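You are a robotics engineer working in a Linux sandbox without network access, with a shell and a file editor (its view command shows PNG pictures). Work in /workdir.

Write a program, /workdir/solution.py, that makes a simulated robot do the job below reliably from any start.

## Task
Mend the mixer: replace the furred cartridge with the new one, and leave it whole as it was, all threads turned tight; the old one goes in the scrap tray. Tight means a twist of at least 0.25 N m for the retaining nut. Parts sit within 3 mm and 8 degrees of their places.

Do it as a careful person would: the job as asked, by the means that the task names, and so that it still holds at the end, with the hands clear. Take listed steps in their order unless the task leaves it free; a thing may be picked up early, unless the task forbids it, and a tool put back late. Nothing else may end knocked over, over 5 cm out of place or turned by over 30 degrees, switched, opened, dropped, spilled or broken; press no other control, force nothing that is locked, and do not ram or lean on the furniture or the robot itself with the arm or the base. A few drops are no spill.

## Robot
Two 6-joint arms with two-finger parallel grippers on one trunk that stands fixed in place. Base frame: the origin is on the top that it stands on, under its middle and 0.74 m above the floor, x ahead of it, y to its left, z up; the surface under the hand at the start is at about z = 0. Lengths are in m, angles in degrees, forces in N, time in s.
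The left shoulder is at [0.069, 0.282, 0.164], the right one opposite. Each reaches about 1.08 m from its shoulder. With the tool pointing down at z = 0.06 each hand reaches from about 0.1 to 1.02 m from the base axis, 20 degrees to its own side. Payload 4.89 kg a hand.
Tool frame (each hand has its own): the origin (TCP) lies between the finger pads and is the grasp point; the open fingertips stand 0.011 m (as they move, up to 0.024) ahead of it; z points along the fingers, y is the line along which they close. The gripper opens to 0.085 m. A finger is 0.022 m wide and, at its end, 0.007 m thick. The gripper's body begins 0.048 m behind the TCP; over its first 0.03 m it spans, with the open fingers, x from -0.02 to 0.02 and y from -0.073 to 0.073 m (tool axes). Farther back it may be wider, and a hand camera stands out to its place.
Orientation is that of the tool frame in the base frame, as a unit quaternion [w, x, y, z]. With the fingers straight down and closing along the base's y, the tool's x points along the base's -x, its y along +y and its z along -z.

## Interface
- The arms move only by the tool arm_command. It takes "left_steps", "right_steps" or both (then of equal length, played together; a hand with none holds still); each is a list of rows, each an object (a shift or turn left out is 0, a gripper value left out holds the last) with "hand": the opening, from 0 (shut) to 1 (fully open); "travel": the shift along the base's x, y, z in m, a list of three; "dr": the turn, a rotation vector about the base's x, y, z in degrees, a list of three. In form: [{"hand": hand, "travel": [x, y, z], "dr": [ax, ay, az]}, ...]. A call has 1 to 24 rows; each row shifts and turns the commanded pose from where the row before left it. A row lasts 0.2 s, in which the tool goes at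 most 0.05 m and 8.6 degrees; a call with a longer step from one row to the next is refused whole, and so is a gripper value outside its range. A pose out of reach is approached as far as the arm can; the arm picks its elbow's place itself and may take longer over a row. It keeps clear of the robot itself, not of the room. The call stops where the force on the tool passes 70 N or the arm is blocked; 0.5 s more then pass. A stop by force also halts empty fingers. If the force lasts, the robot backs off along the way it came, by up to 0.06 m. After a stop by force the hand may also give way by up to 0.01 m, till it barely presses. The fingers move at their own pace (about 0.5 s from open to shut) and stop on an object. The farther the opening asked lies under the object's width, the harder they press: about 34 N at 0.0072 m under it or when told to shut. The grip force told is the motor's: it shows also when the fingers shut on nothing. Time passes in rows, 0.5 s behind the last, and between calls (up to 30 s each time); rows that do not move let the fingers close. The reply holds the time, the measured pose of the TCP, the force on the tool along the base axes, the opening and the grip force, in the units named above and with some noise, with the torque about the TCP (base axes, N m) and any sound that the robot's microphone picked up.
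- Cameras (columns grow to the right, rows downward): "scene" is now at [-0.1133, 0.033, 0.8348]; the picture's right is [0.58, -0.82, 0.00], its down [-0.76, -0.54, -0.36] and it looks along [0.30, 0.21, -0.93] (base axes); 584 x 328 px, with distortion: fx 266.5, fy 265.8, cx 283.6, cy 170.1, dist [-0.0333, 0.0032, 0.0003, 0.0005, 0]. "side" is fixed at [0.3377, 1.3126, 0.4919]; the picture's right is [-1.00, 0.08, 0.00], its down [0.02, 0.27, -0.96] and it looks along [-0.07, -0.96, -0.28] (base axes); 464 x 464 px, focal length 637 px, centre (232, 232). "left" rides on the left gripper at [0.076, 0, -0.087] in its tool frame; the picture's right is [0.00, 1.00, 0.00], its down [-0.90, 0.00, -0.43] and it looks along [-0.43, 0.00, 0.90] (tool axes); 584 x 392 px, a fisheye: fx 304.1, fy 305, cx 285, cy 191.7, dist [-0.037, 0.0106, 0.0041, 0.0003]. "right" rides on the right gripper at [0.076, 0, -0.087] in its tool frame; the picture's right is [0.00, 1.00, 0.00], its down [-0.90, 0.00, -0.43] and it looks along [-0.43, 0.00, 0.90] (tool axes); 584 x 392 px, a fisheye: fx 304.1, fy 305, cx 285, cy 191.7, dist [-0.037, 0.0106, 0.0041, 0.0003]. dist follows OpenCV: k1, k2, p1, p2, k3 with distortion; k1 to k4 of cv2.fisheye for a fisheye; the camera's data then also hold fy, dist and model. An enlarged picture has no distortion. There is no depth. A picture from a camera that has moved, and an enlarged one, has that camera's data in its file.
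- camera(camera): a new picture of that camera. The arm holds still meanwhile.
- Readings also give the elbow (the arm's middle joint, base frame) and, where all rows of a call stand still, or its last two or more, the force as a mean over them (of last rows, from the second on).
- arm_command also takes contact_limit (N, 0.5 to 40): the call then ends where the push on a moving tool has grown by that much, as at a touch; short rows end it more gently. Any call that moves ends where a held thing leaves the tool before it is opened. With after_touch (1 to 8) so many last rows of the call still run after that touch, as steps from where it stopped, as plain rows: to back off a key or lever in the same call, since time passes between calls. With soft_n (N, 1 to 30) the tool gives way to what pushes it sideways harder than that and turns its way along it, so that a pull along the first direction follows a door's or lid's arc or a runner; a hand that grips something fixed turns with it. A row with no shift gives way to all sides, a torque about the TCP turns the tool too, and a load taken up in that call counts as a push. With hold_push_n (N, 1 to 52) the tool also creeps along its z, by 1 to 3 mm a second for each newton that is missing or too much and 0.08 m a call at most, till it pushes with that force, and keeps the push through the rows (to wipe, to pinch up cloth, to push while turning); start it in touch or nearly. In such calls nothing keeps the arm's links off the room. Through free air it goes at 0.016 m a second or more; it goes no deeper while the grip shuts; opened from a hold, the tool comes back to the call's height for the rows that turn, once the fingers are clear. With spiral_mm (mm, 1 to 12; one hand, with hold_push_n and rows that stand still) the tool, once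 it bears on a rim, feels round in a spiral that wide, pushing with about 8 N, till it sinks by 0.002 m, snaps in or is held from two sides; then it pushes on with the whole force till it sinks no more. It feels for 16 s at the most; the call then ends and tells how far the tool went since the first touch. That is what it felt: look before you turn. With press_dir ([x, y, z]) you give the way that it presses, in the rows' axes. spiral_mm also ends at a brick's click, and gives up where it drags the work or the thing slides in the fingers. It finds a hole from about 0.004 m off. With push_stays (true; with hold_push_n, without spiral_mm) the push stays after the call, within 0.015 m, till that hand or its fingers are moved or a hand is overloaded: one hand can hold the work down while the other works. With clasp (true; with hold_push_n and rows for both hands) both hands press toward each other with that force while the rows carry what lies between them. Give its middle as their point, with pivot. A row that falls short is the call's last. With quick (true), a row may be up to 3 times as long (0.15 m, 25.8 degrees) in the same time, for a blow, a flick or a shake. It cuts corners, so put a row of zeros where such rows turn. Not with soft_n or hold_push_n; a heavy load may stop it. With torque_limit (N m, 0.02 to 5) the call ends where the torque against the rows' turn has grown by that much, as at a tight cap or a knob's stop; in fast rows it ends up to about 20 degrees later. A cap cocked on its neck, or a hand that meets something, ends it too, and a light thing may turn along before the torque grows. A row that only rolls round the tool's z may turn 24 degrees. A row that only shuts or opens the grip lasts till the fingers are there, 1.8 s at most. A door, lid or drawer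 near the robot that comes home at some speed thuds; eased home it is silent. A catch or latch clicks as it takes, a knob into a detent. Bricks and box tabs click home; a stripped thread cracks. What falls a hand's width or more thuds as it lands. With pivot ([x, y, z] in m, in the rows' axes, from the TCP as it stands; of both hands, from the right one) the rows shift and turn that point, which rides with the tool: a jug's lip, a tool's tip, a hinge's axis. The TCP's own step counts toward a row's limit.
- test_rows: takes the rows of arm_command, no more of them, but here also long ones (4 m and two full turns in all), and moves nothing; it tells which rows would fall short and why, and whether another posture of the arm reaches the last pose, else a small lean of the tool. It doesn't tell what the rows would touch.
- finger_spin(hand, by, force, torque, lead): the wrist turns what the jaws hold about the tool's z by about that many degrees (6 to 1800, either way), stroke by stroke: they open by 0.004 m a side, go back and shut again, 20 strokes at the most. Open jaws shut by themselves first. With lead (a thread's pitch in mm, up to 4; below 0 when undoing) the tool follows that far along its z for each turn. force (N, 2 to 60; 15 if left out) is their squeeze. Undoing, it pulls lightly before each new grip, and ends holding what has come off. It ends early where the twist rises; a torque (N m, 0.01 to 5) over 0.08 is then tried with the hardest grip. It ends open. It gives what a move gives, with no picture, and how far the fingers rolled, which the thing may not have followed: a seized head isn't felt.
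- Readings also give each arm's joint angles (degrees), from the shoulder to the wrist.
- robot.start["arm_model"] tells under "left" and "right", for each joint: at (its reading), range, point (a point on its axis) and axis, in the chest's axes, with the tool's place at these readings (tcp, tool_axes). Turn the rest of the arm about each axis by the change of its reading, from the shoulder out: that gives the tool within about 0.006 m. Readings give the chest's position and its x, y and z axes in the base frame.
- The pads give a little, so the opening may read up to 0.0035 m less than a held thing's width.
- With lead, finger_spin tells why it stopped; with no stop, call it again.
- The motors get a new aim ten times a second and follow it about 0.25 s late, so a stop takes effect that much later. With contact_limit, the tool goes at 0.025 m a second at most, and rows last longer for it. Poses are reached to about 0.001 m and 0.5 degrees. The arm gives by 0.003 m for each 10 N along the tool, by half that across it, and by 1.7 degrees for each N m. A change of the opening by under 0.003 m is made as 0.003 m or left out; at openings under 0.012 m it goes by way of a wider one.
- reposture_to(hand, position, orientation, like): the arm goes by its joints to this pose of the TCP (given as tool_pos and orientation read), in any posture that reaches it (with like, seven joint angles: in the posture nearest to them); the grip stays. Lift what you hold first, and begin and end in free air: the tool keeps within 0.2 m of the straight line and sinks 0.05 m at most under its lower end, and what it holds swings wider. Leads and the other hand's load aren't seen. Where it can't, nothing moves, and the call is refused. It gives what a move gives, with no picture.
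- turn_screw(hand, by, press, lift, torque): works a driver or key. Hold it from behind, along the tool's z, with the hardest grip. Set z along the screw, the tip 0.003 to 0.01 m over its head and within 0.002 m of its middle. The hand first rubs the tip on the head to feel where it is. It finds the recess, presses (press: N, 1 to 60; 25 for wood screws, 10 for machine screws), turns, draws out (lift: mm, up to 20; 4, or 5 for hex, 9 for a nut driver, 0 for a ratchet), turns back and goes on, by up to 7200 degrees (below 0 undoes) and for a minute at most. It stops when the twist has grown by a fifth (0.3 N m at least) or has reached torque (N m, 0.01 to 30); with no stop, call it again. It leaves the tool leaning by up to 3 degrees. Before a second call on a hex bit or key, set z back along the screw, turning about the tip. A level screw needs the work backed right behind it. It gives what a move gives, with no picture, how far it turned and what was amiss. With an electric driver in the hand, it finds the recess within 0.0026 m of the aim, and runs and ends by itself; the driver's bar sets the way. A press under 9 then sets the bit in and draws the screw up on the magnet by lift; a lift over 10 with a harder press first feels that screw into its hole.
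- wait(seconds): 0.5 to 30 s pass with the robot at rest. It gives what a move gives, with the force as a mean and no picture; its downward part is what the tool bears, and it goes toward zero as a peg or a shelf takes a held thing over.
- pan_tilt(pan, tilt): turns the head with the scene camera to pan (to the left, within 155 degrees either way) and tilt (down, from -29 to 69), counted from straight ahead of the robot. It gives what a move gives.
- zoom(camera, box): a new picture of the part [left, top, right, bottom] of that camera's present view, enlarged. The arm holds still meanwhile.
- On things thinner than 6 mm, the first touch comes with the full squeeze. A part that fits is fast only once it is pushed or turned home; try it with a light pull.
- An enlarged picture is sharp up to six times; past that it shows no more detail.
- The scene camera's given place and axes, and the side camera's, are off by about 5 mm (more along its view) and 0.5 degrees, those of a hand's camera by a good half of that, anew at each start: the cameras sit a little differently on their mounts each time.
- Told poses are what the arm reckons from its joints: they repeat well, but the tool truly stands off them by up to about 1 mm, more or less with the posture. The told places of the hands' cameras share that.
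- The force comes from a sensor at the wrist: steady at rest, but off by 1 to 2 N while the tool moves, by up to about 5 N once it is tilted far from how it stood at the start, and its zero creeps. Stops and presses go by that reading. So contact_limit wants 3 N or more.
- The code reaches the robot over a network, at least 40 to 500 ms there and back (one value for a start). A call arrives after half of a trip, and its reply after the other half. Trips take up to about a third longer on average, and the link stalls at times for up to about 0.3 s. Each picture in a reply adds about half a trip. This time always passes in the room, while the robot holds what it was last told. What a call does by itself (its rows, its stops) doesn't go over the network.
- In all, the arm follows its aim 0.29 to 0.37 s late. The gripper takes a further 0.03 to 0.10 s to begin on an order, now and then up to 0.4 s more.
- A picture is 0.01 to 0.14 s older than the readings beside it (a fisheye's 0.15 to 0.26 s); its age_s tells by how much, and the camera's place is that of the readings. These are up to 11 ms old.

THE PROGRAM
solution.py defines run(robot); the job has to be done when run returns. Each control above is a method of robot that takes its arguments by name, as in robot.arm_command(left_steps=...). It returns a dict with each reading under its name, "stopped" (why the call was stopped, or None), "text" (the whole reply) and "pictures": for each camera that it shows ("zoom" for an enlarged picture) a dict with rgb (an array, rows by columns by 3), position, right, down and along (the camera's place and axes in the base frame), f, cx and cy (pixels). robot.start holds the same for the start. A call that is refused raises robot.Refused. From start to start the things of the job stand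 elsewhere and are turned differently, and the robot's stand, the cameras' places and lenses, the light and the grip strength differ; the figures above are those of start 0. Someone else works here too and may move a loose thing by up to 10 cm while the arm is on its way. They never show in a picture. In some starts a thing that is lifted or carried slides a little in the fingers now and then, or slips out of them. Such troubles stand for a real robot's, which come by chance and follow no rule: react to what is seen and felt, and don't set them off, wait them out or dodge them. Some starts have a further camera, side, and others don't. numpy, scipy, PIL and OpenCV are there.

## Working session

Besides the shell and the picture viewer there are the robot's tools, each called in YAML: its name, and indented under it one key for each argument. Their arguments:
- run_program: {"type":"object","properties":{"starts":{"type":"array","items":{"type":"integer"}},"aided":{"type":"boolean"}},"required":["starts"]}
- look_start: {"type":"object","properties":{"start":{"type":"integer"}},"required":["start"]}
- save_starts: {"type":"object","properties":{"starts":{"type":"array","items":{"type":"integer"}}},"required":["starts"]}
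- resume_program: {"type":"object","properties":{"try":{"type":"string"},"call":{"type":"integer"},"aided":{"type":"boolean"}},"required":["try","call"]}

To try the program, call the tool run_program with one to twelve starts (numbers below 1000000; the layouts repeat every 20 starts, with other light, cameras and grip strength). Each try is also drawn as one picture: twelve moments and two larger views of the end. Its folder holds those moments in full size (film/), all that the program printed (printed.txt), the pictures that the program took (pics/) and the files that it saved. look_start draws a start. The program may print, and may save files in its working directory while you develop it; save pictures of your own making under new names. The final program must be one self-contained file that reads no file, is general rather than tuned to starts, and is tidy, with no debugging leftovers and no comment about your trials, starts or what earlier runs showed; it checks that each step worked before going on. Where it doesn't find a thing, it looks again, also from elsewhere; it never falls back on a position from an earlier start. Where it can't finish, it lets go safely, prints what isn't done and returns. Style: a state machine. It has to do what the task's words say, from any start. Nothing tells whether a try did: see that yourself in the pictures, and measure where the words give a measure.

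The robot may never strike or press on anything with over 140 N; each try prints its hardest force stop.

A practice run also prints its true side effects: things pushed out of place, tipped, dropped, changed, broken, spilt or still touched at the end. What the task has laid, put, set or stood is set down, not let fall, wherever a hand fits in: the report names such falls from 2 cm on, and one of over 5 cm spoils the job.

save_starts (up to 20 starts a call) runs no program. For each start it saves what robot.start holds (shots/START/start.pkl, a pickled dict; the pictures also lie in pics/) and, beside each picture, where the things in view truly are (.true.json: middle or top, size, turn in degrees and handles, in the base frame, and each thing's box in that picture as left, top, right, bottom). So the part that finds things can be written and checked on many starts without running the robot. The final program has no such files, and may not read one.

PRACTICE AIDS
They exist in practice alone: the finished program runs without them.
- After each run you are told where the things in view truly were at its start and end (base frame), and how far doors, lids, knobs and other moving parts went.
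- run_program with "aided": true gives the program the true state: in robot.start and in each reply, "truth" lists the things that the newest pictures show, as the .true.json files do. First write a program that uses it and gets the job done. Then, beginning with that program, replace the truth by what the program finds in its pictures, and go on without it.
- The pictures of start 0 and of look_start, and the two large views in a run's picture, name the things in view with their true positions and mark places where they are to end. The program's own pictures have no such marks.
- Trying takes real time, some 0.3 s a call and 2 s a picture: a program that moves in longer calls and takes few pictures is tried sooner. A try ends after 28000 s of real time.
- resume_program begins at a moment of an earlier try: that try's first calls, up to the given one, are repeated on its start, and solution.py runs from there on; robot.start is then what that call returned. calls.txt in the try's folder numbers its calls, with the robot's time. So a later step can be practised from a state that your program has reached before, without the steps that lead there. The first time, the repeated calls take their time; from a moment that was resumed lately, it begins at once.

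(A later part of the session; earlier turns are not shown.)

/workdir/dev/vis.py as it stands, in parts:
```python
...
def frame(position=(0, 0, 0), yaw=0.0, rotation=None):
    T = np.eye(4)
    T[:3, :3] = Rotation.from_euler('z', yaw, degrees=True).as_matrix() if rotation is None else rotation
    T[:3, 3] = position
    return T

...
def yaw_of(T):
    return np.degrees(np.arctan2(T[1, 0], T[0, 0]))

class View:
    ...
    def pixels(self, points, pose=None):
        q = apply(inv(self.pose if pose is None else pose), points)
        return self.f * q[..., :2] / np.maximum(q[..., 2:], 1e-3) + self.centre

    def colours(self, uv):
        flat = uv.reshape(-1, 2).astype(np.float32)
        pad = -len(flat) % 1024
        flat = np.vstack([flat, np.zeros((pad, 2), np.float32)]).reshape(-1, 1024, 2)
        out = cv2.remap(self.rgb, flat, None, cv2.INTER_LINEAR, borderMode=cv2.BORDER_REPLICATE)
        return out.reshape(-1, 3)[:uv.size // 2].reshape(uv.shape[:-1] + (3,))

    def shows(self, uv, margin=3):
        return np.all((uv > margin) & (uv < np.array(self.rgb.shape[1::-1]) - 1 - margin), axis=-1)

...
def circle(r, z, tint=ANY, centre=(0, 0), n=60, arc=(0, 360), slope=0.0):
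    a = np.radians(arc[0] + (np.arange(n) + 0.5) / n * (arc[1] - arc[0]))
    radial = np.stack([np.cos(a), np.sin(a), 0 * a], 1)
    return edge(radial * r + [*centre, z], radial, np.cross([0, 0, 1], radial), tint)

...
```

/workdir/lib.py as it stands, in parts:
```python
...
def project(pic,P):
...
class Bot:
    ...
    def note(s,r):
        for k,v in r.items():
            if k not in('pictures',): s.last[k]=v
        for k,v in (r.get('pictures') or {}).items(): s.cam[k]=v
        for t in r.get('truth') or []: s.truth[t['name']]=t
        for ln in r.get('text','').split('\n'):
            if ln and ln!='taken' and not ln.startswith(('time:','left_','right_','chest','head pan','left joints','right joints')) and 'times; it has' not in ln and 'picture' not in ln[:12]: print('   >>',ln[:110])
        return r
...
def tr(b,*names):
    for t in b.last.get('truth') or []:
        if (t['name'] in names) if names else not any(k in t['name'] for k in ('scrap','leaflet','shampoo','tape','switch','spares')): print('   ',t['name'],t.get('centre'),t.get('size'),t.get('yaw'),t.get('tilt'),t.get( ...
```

View /workdir/v/a.png

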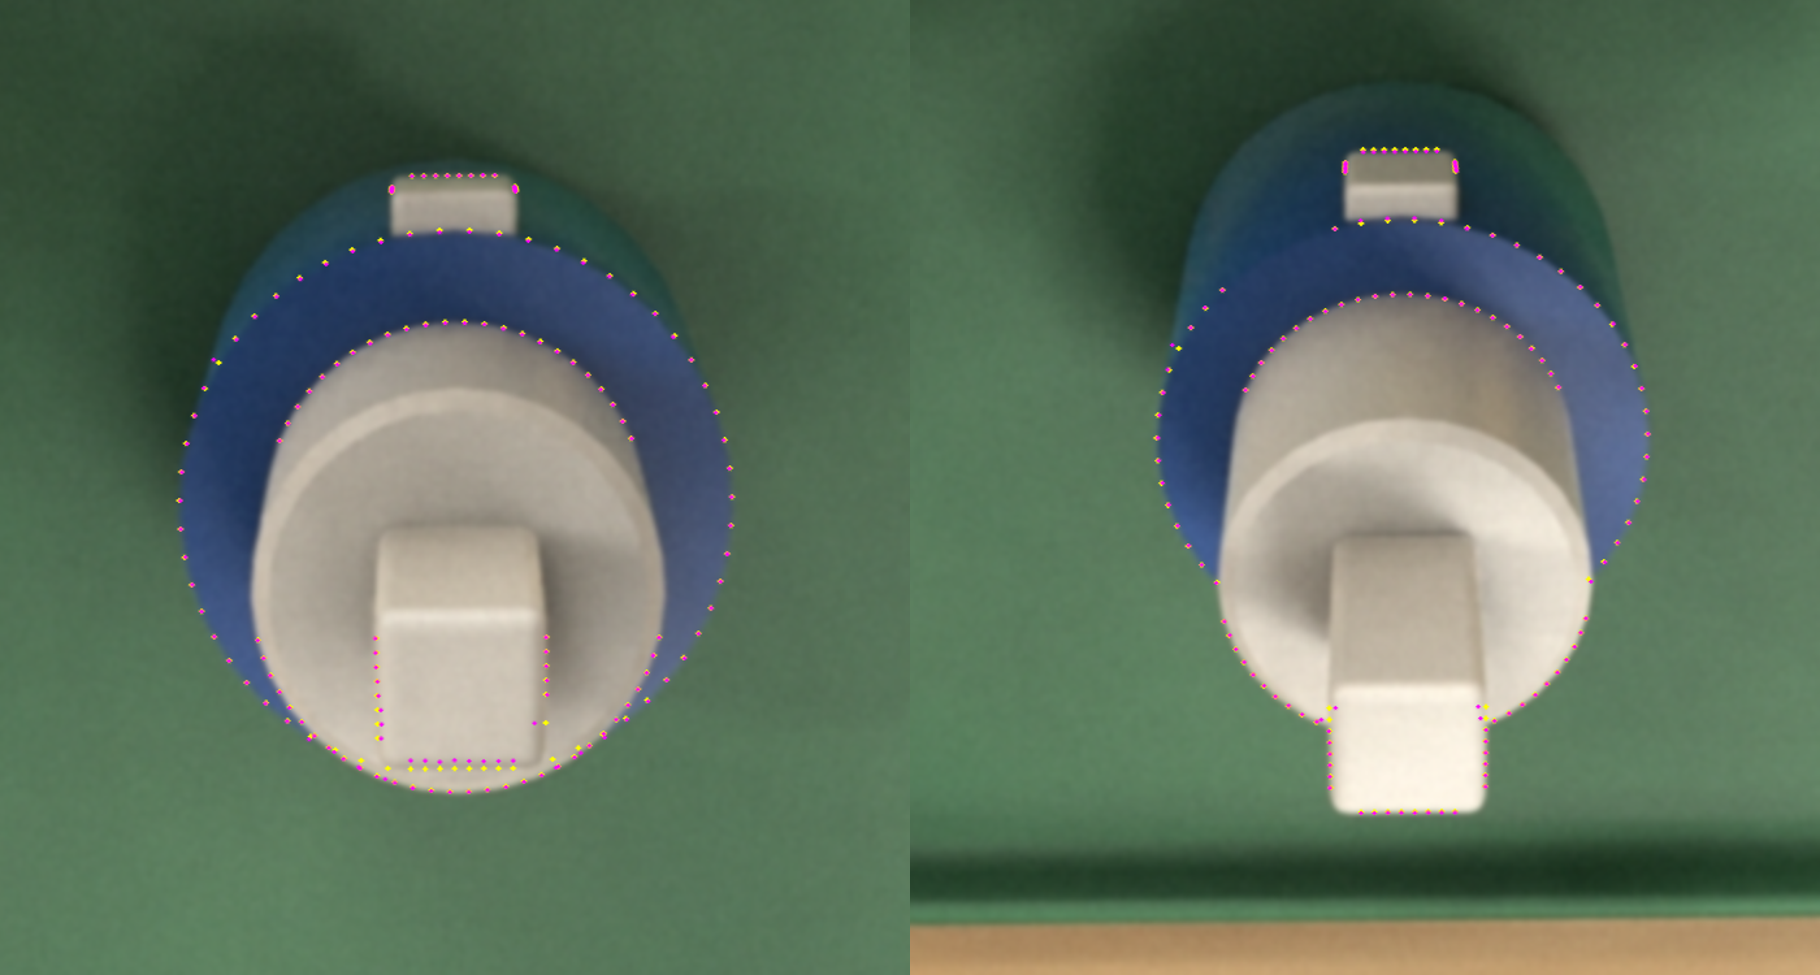

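```bash
cd /workdir
python3 - <<'E'
import pickle,numpy as np,cv2
exec(open('lib.py').read())
ims=[]
xs=np.arange(0.8,-0.1,-0.003);ys=np.arange(0.7,-0.65,-0.003)
X,Y=np.meshgrid(xs,ys,indexing='ij')
for n in range(20):
    s=pickle.load(open(f'shots/{n}/start.pkl','rb'));p=s['pictures']['scene']
    uv=project(p,np.stack([X,Y,0*X],-1).reshape(-1,3)).reshape(X.shape+(2,)).astype(np.float32)
    im=cv2.remap(p['rgb'],uv,None,cv2.INTER_LINEAR)
    for x in np.arange(0,0.8,0.1):
        for y in np.arange(-0.6,0.7,0.1): cv2.circle(im,(int((0.7-y)/0.003),int((0.8-x)/0.003)),2 if abs(y)<.01 or abs(x-.5)<.01 else 1,(255,0,255),-1)
    cv2.putText(im,str(n),(5,20),0,0.7,(255,255,0),2);ims.append(im)
cv2.imwrite('v/a.png',np.vstack([np.hstack(ims[i:i+4]) for i in range(0,20,4)])[...,::-1])
E
```

```text
(no output)
```

View /workdir/v/a.png

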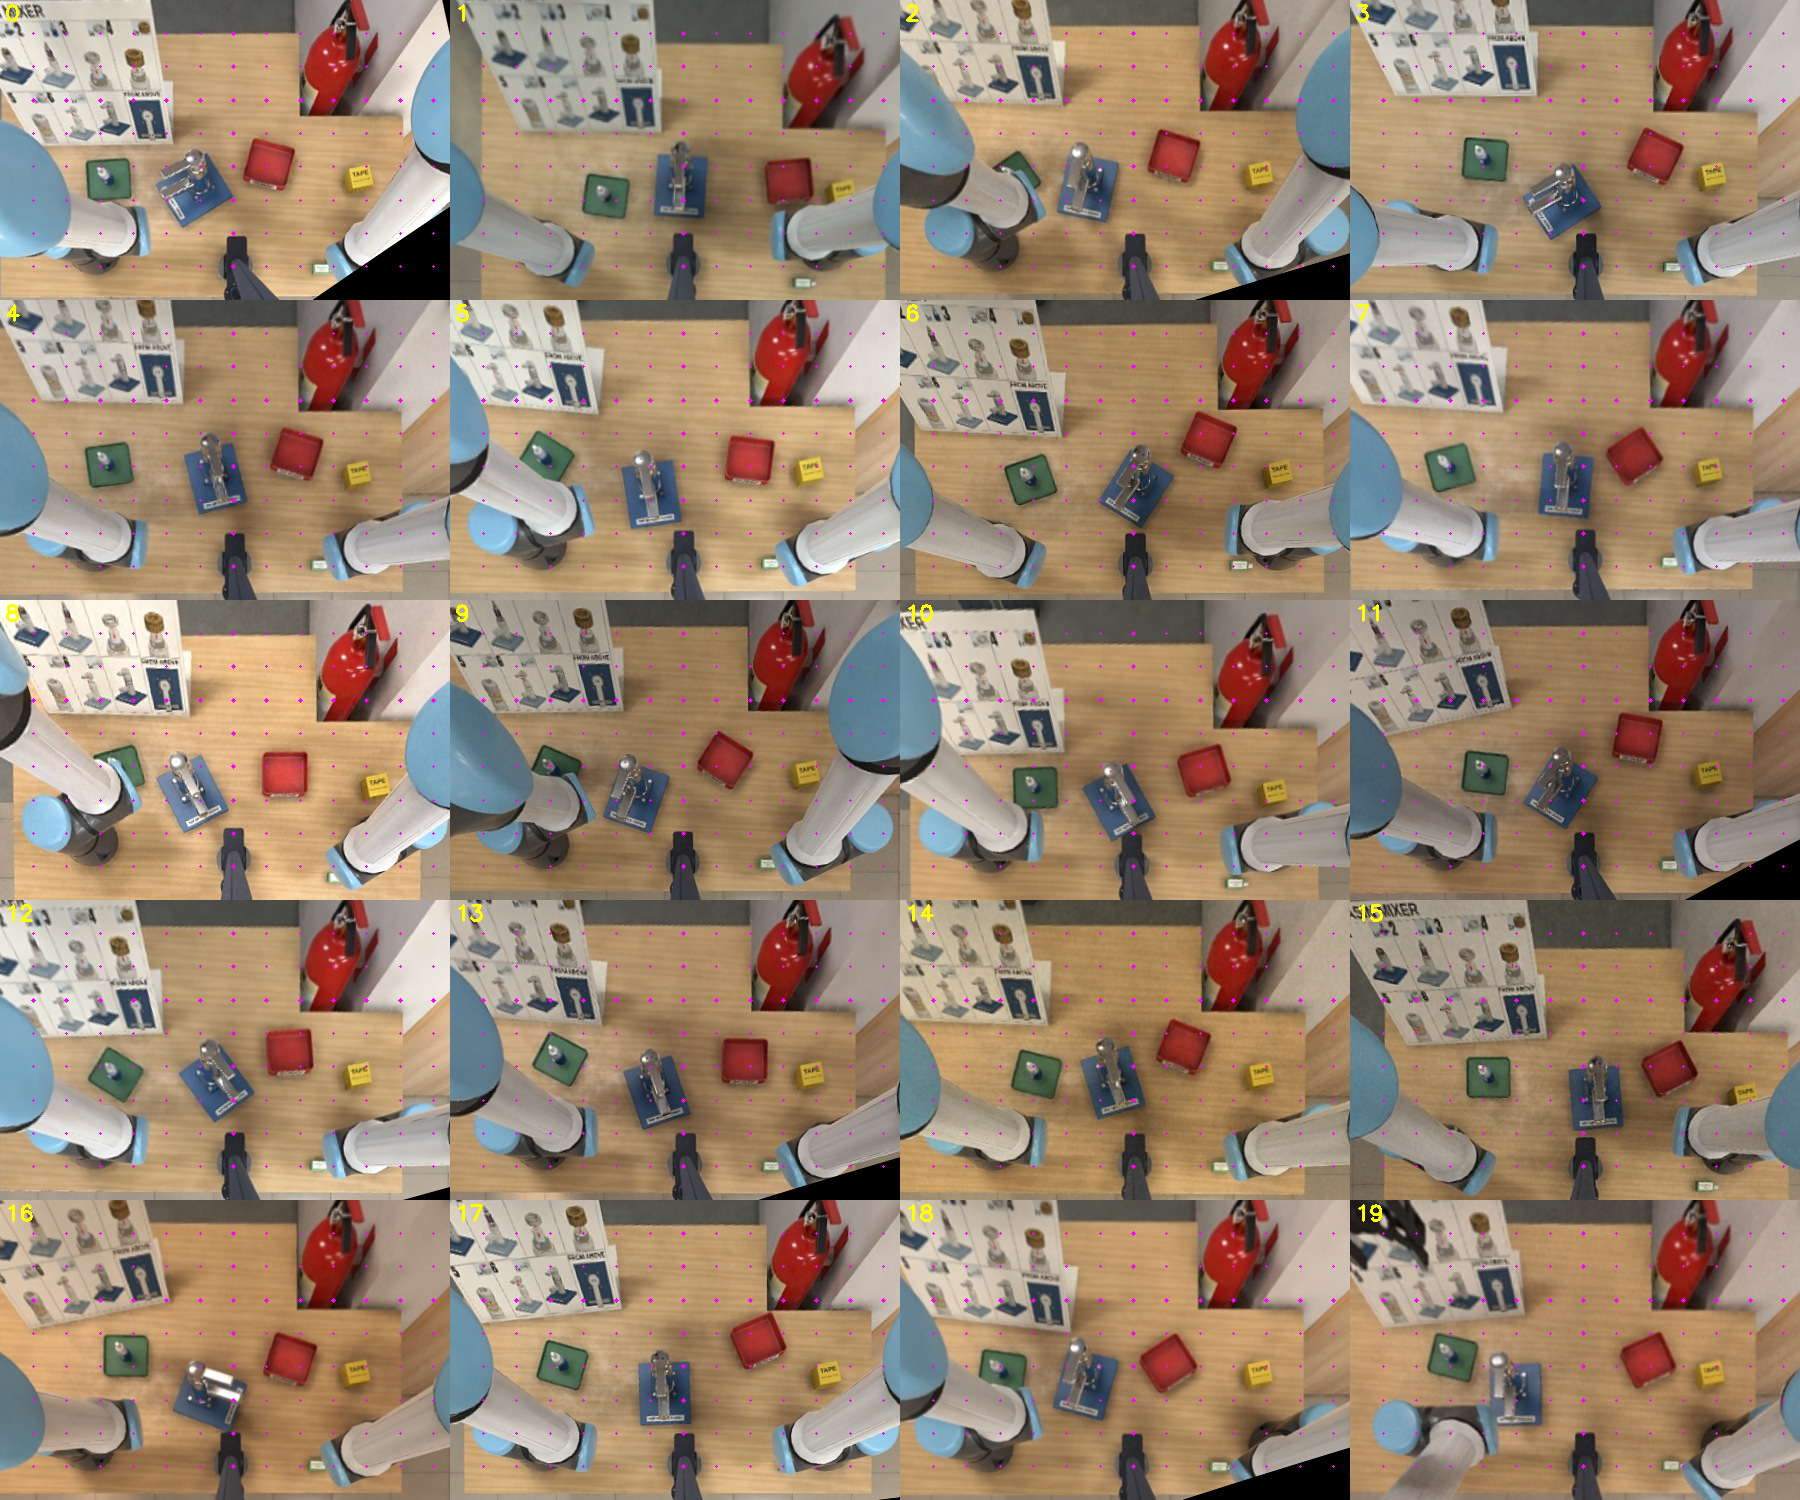

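```bash
cd /workdir/dev; df -h /workdir | tail -1; cat > surv.py <<'E'
import pickle,time,json,glob,sys
from vis import *
sys.path.insert(0,'..');import lib
CELL=0.004
class Map:
    """The table from above, as a picture shows it at one height."""
    def __init__(self, view, z, x=(0.04,0.76), y=(-0.46,0.62)):
        self.xy=np.stack(np.meshgrid(np.arange(*x,CELL),np.arange(*y,CELL),indexing='ij'),-1)
        uv=view.pixels(np.dstack([self.xy,np.full(self.xy.shape[:2],z)]))
        self.seen=view.shows(uv,1)
        self.rgb=view.colours(uv)
        light=np.log(self.rgb+8)
        hue=light[...,[0,2]]-light[...,[1]]
        warm=self.seen&(hue[...,0]>0.05)&(hue[...,0]<0.5)&(hue[...,1]<-0.15)
        self.ref=np.median(hue[warm],axis=0)
        u,v=np.moveaxis(hue-self.ref,-1,0)
        self.wood=(np.abs(u)<0.13)&(v>-0.3)&(v<0.14)&self.seen
        self.blue=(v-u>0.95)&(v>0.45)
        self.red=(u>0.4)&(v>0.05)
        self.green=(u<-0.3)&(v<0.4)
    def rectangle(self,mask,length,width):
        n=int(np.hypot(length,width)/2/CELL)+5
        grid=np.stack(np.meshgrid(*[np.arange(-n,n+1)*CELL]*2,indexing='ij'),-1)
        best=(-1,)
        m=(mask&self.seen).astype(np.float32)
        for yaw in range(0,180,4):
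            local=np.abs(grid@frame(yaw=yaw)[:2,:2])
            out=np.max(local-(length/2,width/2),-1)
            inner,rim=out<0,(out>0.002)&(out<0.016)
            score=cv2.filter2D(m,-1,(inner/inner.sum()-rim/rim.sum()).astype(np.float32),borderType=cv2.BORDER_CONSTANT)
            at=np.unravel_index(np.argmax(score),score.shape)
            if score[at]>best[0]: best=(score[at],frame([*self.xy[at],0],yaw))
        return best
if __name__=='__main__':
  ims=[]
  for n in range(20):
    s=pickle.load(open(f'../shots/{n}/start.pkl','rb'));p=s['pictures']['scene']
    v=View(p);v.pixels=lambda P,p=p:lib.project(p,P.reshape(-1,3)).reshape(P.shape[:-1]+(2,))
    t=time.time();m=Map(v,0.012)
    T={}
    for f in glob.glob(f'../shots/{n}/pics/*.true.json'):
        for a in json.load(open(f))['things']: T[a['name']]=a
    g=lambda k:next((b for a,b in T.items() if k in a),None)
    out=f'{n} {m.ref.round(2)} '
    for k,mask,L,W in(('dome',m.blue,.18,.15),('scrap',m.red,.13,.12),('new c',m.green,.13,.12)):
        sc,P=m.rectangle(mask,L,W);tr=g(k)
        if tr:
            c=np.array(tr.get('centre',tr.get('top')))[:2]
            if k=='dome': c=c+0.02*frame(yaw=tr['yaw']-90)[:2,0]
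            out+=f"| {k} {sc:.2f} err {((P[:2,3]-c)*1000).round()} {(yaw_of(P)-tr['yaw']+45)%90-45:.0f} "
    print(out,round(time.time()-t,2))
    im=m.rgb*0.5;im[m.wood]=(200,170,120);im[m.blue]=(0,0,255);im[m.red]=(255,0,0);im[m.green]=(0,255,0)
    ims.append(cv2.resize(im[::-1,::-1].astype(np.uint8),None,fx=1.5,fy=1.5,interpolation=0))
  cv2.imwrite('../v/a.png',np.vstack([np.hstack(ims[i:i+4]) for i in range(0,20,4)])[...,::-1])
E
python3 surv.py
```

```text
/dev/vda        252G  1.7G   80G   3% /
0 [ 0.19 -0.29] | dome 0.40 err [-23. -33.] -32 | scrap 0.95 err [-4. -4.] -2 | new c 0.82 err [-14. -11.] -1  0.45
1 [ 0.15 -0.29] | dome 0.25 err [ -9. -12.] 4 | scrap 0.92 err [ 6. -1.] 1 | new c 0.79 err [ 3. -4.] -6  0.45
2 [ 0.2  -0.35] | dome 0.45 err [-153.  395.] 12 | scrap 0.95 err [ 7. -4.] -1 | new c 0.31 err [16. -8.] -21  0.44
3 [ 0.16 -0.28] | dome 0.37 err [-18. -36.] -34 | scrap 0.95 err [  8. -13.] -1 | new c 0.85 err [ 3. -8.] 2  0.43
4 [ 0.18 -0.29] | dome 0.42 err [-4. -5.] 2 | scrap 0.94 err [10. -1.] 0 | new c 0.83 err [-2. -3.] -2  0.42
5 [ 0.17 -0.29] | dome 0.41 err [5. 4.] 0 | scrap 0.94 err [23. -4.] 1 | new c 0.75 err [16.  2.] -2  0.42
6 [ 0.21 -0.34] | dome 0.39 err [ 1. -5.] 0 | scrap 0.95 err [ 17. -10.] 1 | new c 0.85 err [-0. -5.] 0  0.42
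7 [ 0.18 -0.29] | dome 0.38 err [ 9. -5.] 5 | scrap 0.96 err [19. -2.] 0 | new c 0.81 err [11. -6.] -1  0.43
8 [ 0.21 -0.32] | dome 0.08 err [-37. -29.] -27 | scrap 0.97 err [25. -3.] 2 | new c 0.48 err [19. -7.] 5  0.41
9 [ 0.2  -0.33] | dome 0.34 err [  2. -20.] -13 | scrap 0.96 err [11.  1.] -2 | new c 0.45 err [10. -2.] -10  0.4
10 [ 0.22 -0.35] | dome 0.34 err [-6.  4.] -4 | scrap 0.95 err [9. 6.] -2 | new c 0.83 err [-3.  9.] 0  0.41
11 [ 0.22 -0.32] | dome 0.36 err [ -7. -19.] -12 | scrap 0.95 err [12. -2.] 1 | new c 0.84 err [1. 0.] 1  0.43
12 [ 0.18 -0.29] | dome 0.34 err [-4. -8.] -5 | scrap 0.94 err [12. -1.] -2 | new c 0.82 err [ 5. -7.] -2  0.43
13 [ 0.21 -0.31] | dome 0.34 err [ -0. -10.] -3 | scrap 0.96 err [10. -7.] 3 | new c 0.84 err [ 7. -6.] -3  0.46
14 [ 0.22 -0.4 ] | dome 0.34 err [-3. -9.] -1 | scrap 0.93 err [ 9. -7.] -1 | new c 0.84 err [ 2. -4.] 0  0.44
15 [ 0.21 -0.35] | dome 0.34 err [-13.  -9.] -5 | scrap 0.93 err [-3. -5.] -1 | new c 0.84 err [-11. -11.] -2  0.44
16 [ 0.26 -0.38] | dome 0.26 err [-56.  24.] 21 | scrap 0.94 err [13.  5.] 0 | new c 0.83 err [ 6. 12.] -1  0.43
17 [ 0.19 -0.32] | dome 0.40 err [-2. -4.] -2 | scrap 0.95 err [14. -4.] -1 | new c 0.85 err [ 2. -1.] 2  0.46
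18 [ 0.22 -0.35] | dome 0.33 err [ -9. -52.] 15 | scrap 0.92 err [13.  6.] 1 | new c 0.67 err [ 7. 13.] 2  0.43
19 [ 0.23 -0.33] | dome 0.15 err [-32. -69.] -1 | scrap 0.95 err [10. -4.] 2 | new c 0.81 err [ 7. -4.] 0  0.44
```

View /workdir/v/a.png

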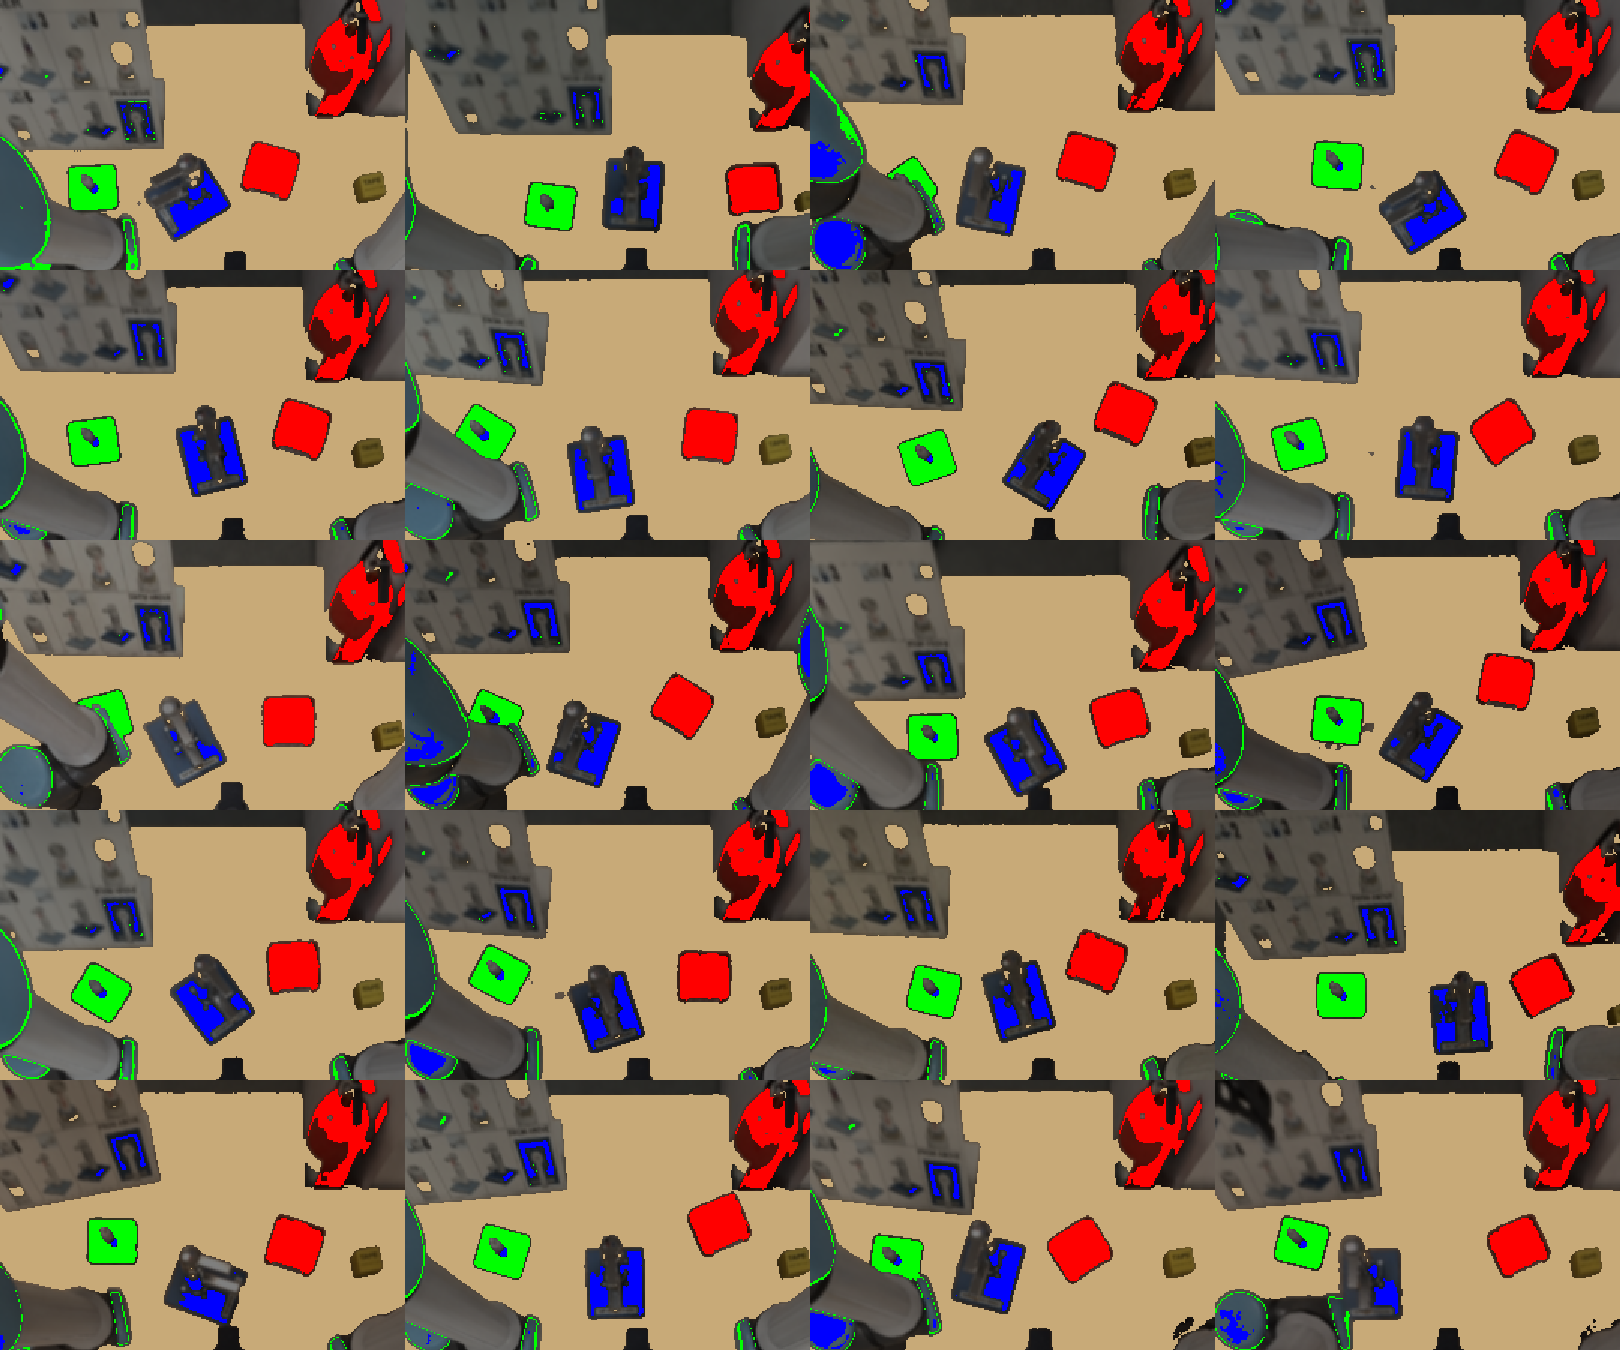

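```bash
cd /workdir/dev; sed -i 's/self.blue=(v-u>0.95)&(v>0.45)/self.blue=(v-u>0.6)\&(v>0.35)/; s/m=(mask&self.seen)/m=(mask*self.seen)/; s/(.dome.,m.blue,/("dome",0.5*m.blue+0.5*~m.wood,/' surv.py; python3 surv.py | cut -c1-60
```

```text
0 [ 0.19 -0.29] | dome 0.68 err [-11.  -5.] -2 | scrap 0.95 
1 [ 0.15 -0.29] | dome 0.70 err [-1. -0.] 0 | scrap 0.92 err
2 [ 0.2  -0.35] | dome 0.67 err [-1. -1.] 0 | scrap 0.95 err
3 [ 0.16 -0.28] | dome 0.66 err [ 2. -8.] 0 | scrap 0.95 err
4 [ 0.18 -0.29] | dome 0.71 err [0. 3.] 2 | scrap 0.94 err [
5 [ 0.17 -0.29] | dome 0.70 err [9. 4.] 0 | scrap 0.94 err [
6 [ 0.21 -0.34] | dome 0.69 err [ 5. -5.] 0 | scrap 0.95 err
7 [ 0.18 -0.29] | dome 0.70 err [ 9. -1.] 1 | scrap 0.96 err
8 [ 0.21 -0.32] | dome 0.69 err [15. -1.] 1 | scrap 0.97 err
9 [ 0.2  -0.33] | dome 0.68 err [6. 0.] -1 | scrap 0.96 err 
10 [ 0.22 -0.35] | dome 0.64 err [-2.  8.] 0 | scrap 0.95 er
11 [ 0.22 -0.32] | dome 0.68 err [1. 1.] 0 | scrap 0.95 err 
12 [ 0.18 -0.29] | dome 0.69 err [-0.  0.] -1 | scrap 0.94 e
13 [ 0.21 -0.31] | dome 0.70 err [-0. -2.] 1 | scrap 0.96 er
14 [ 0.22 -0.4 ] | dome 0.71 err [ 1. -5.] -1 | scrap 0.93 e
15 [ 0.21 -0.35] | dome 0.73 err [-9. -5.] -1 | scrap 0.93 e
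16 [ 0.26 -0.38] | dome 0.66 err [ 4. 12.] 3 | scrap 0.94 er
17 [ 0.19 -0.32] | dome 0.71 err [ 2. -0.] 2 | scrap 0.95 er
18 [ 0.22 -0.35] | dome 0.61 err [ 3. 12.] -1 | scrap 0.92 e
19 [ 0.23 -0.33] | dome 0.68 err [-92. 323.] -7 | scrap 0.95
```

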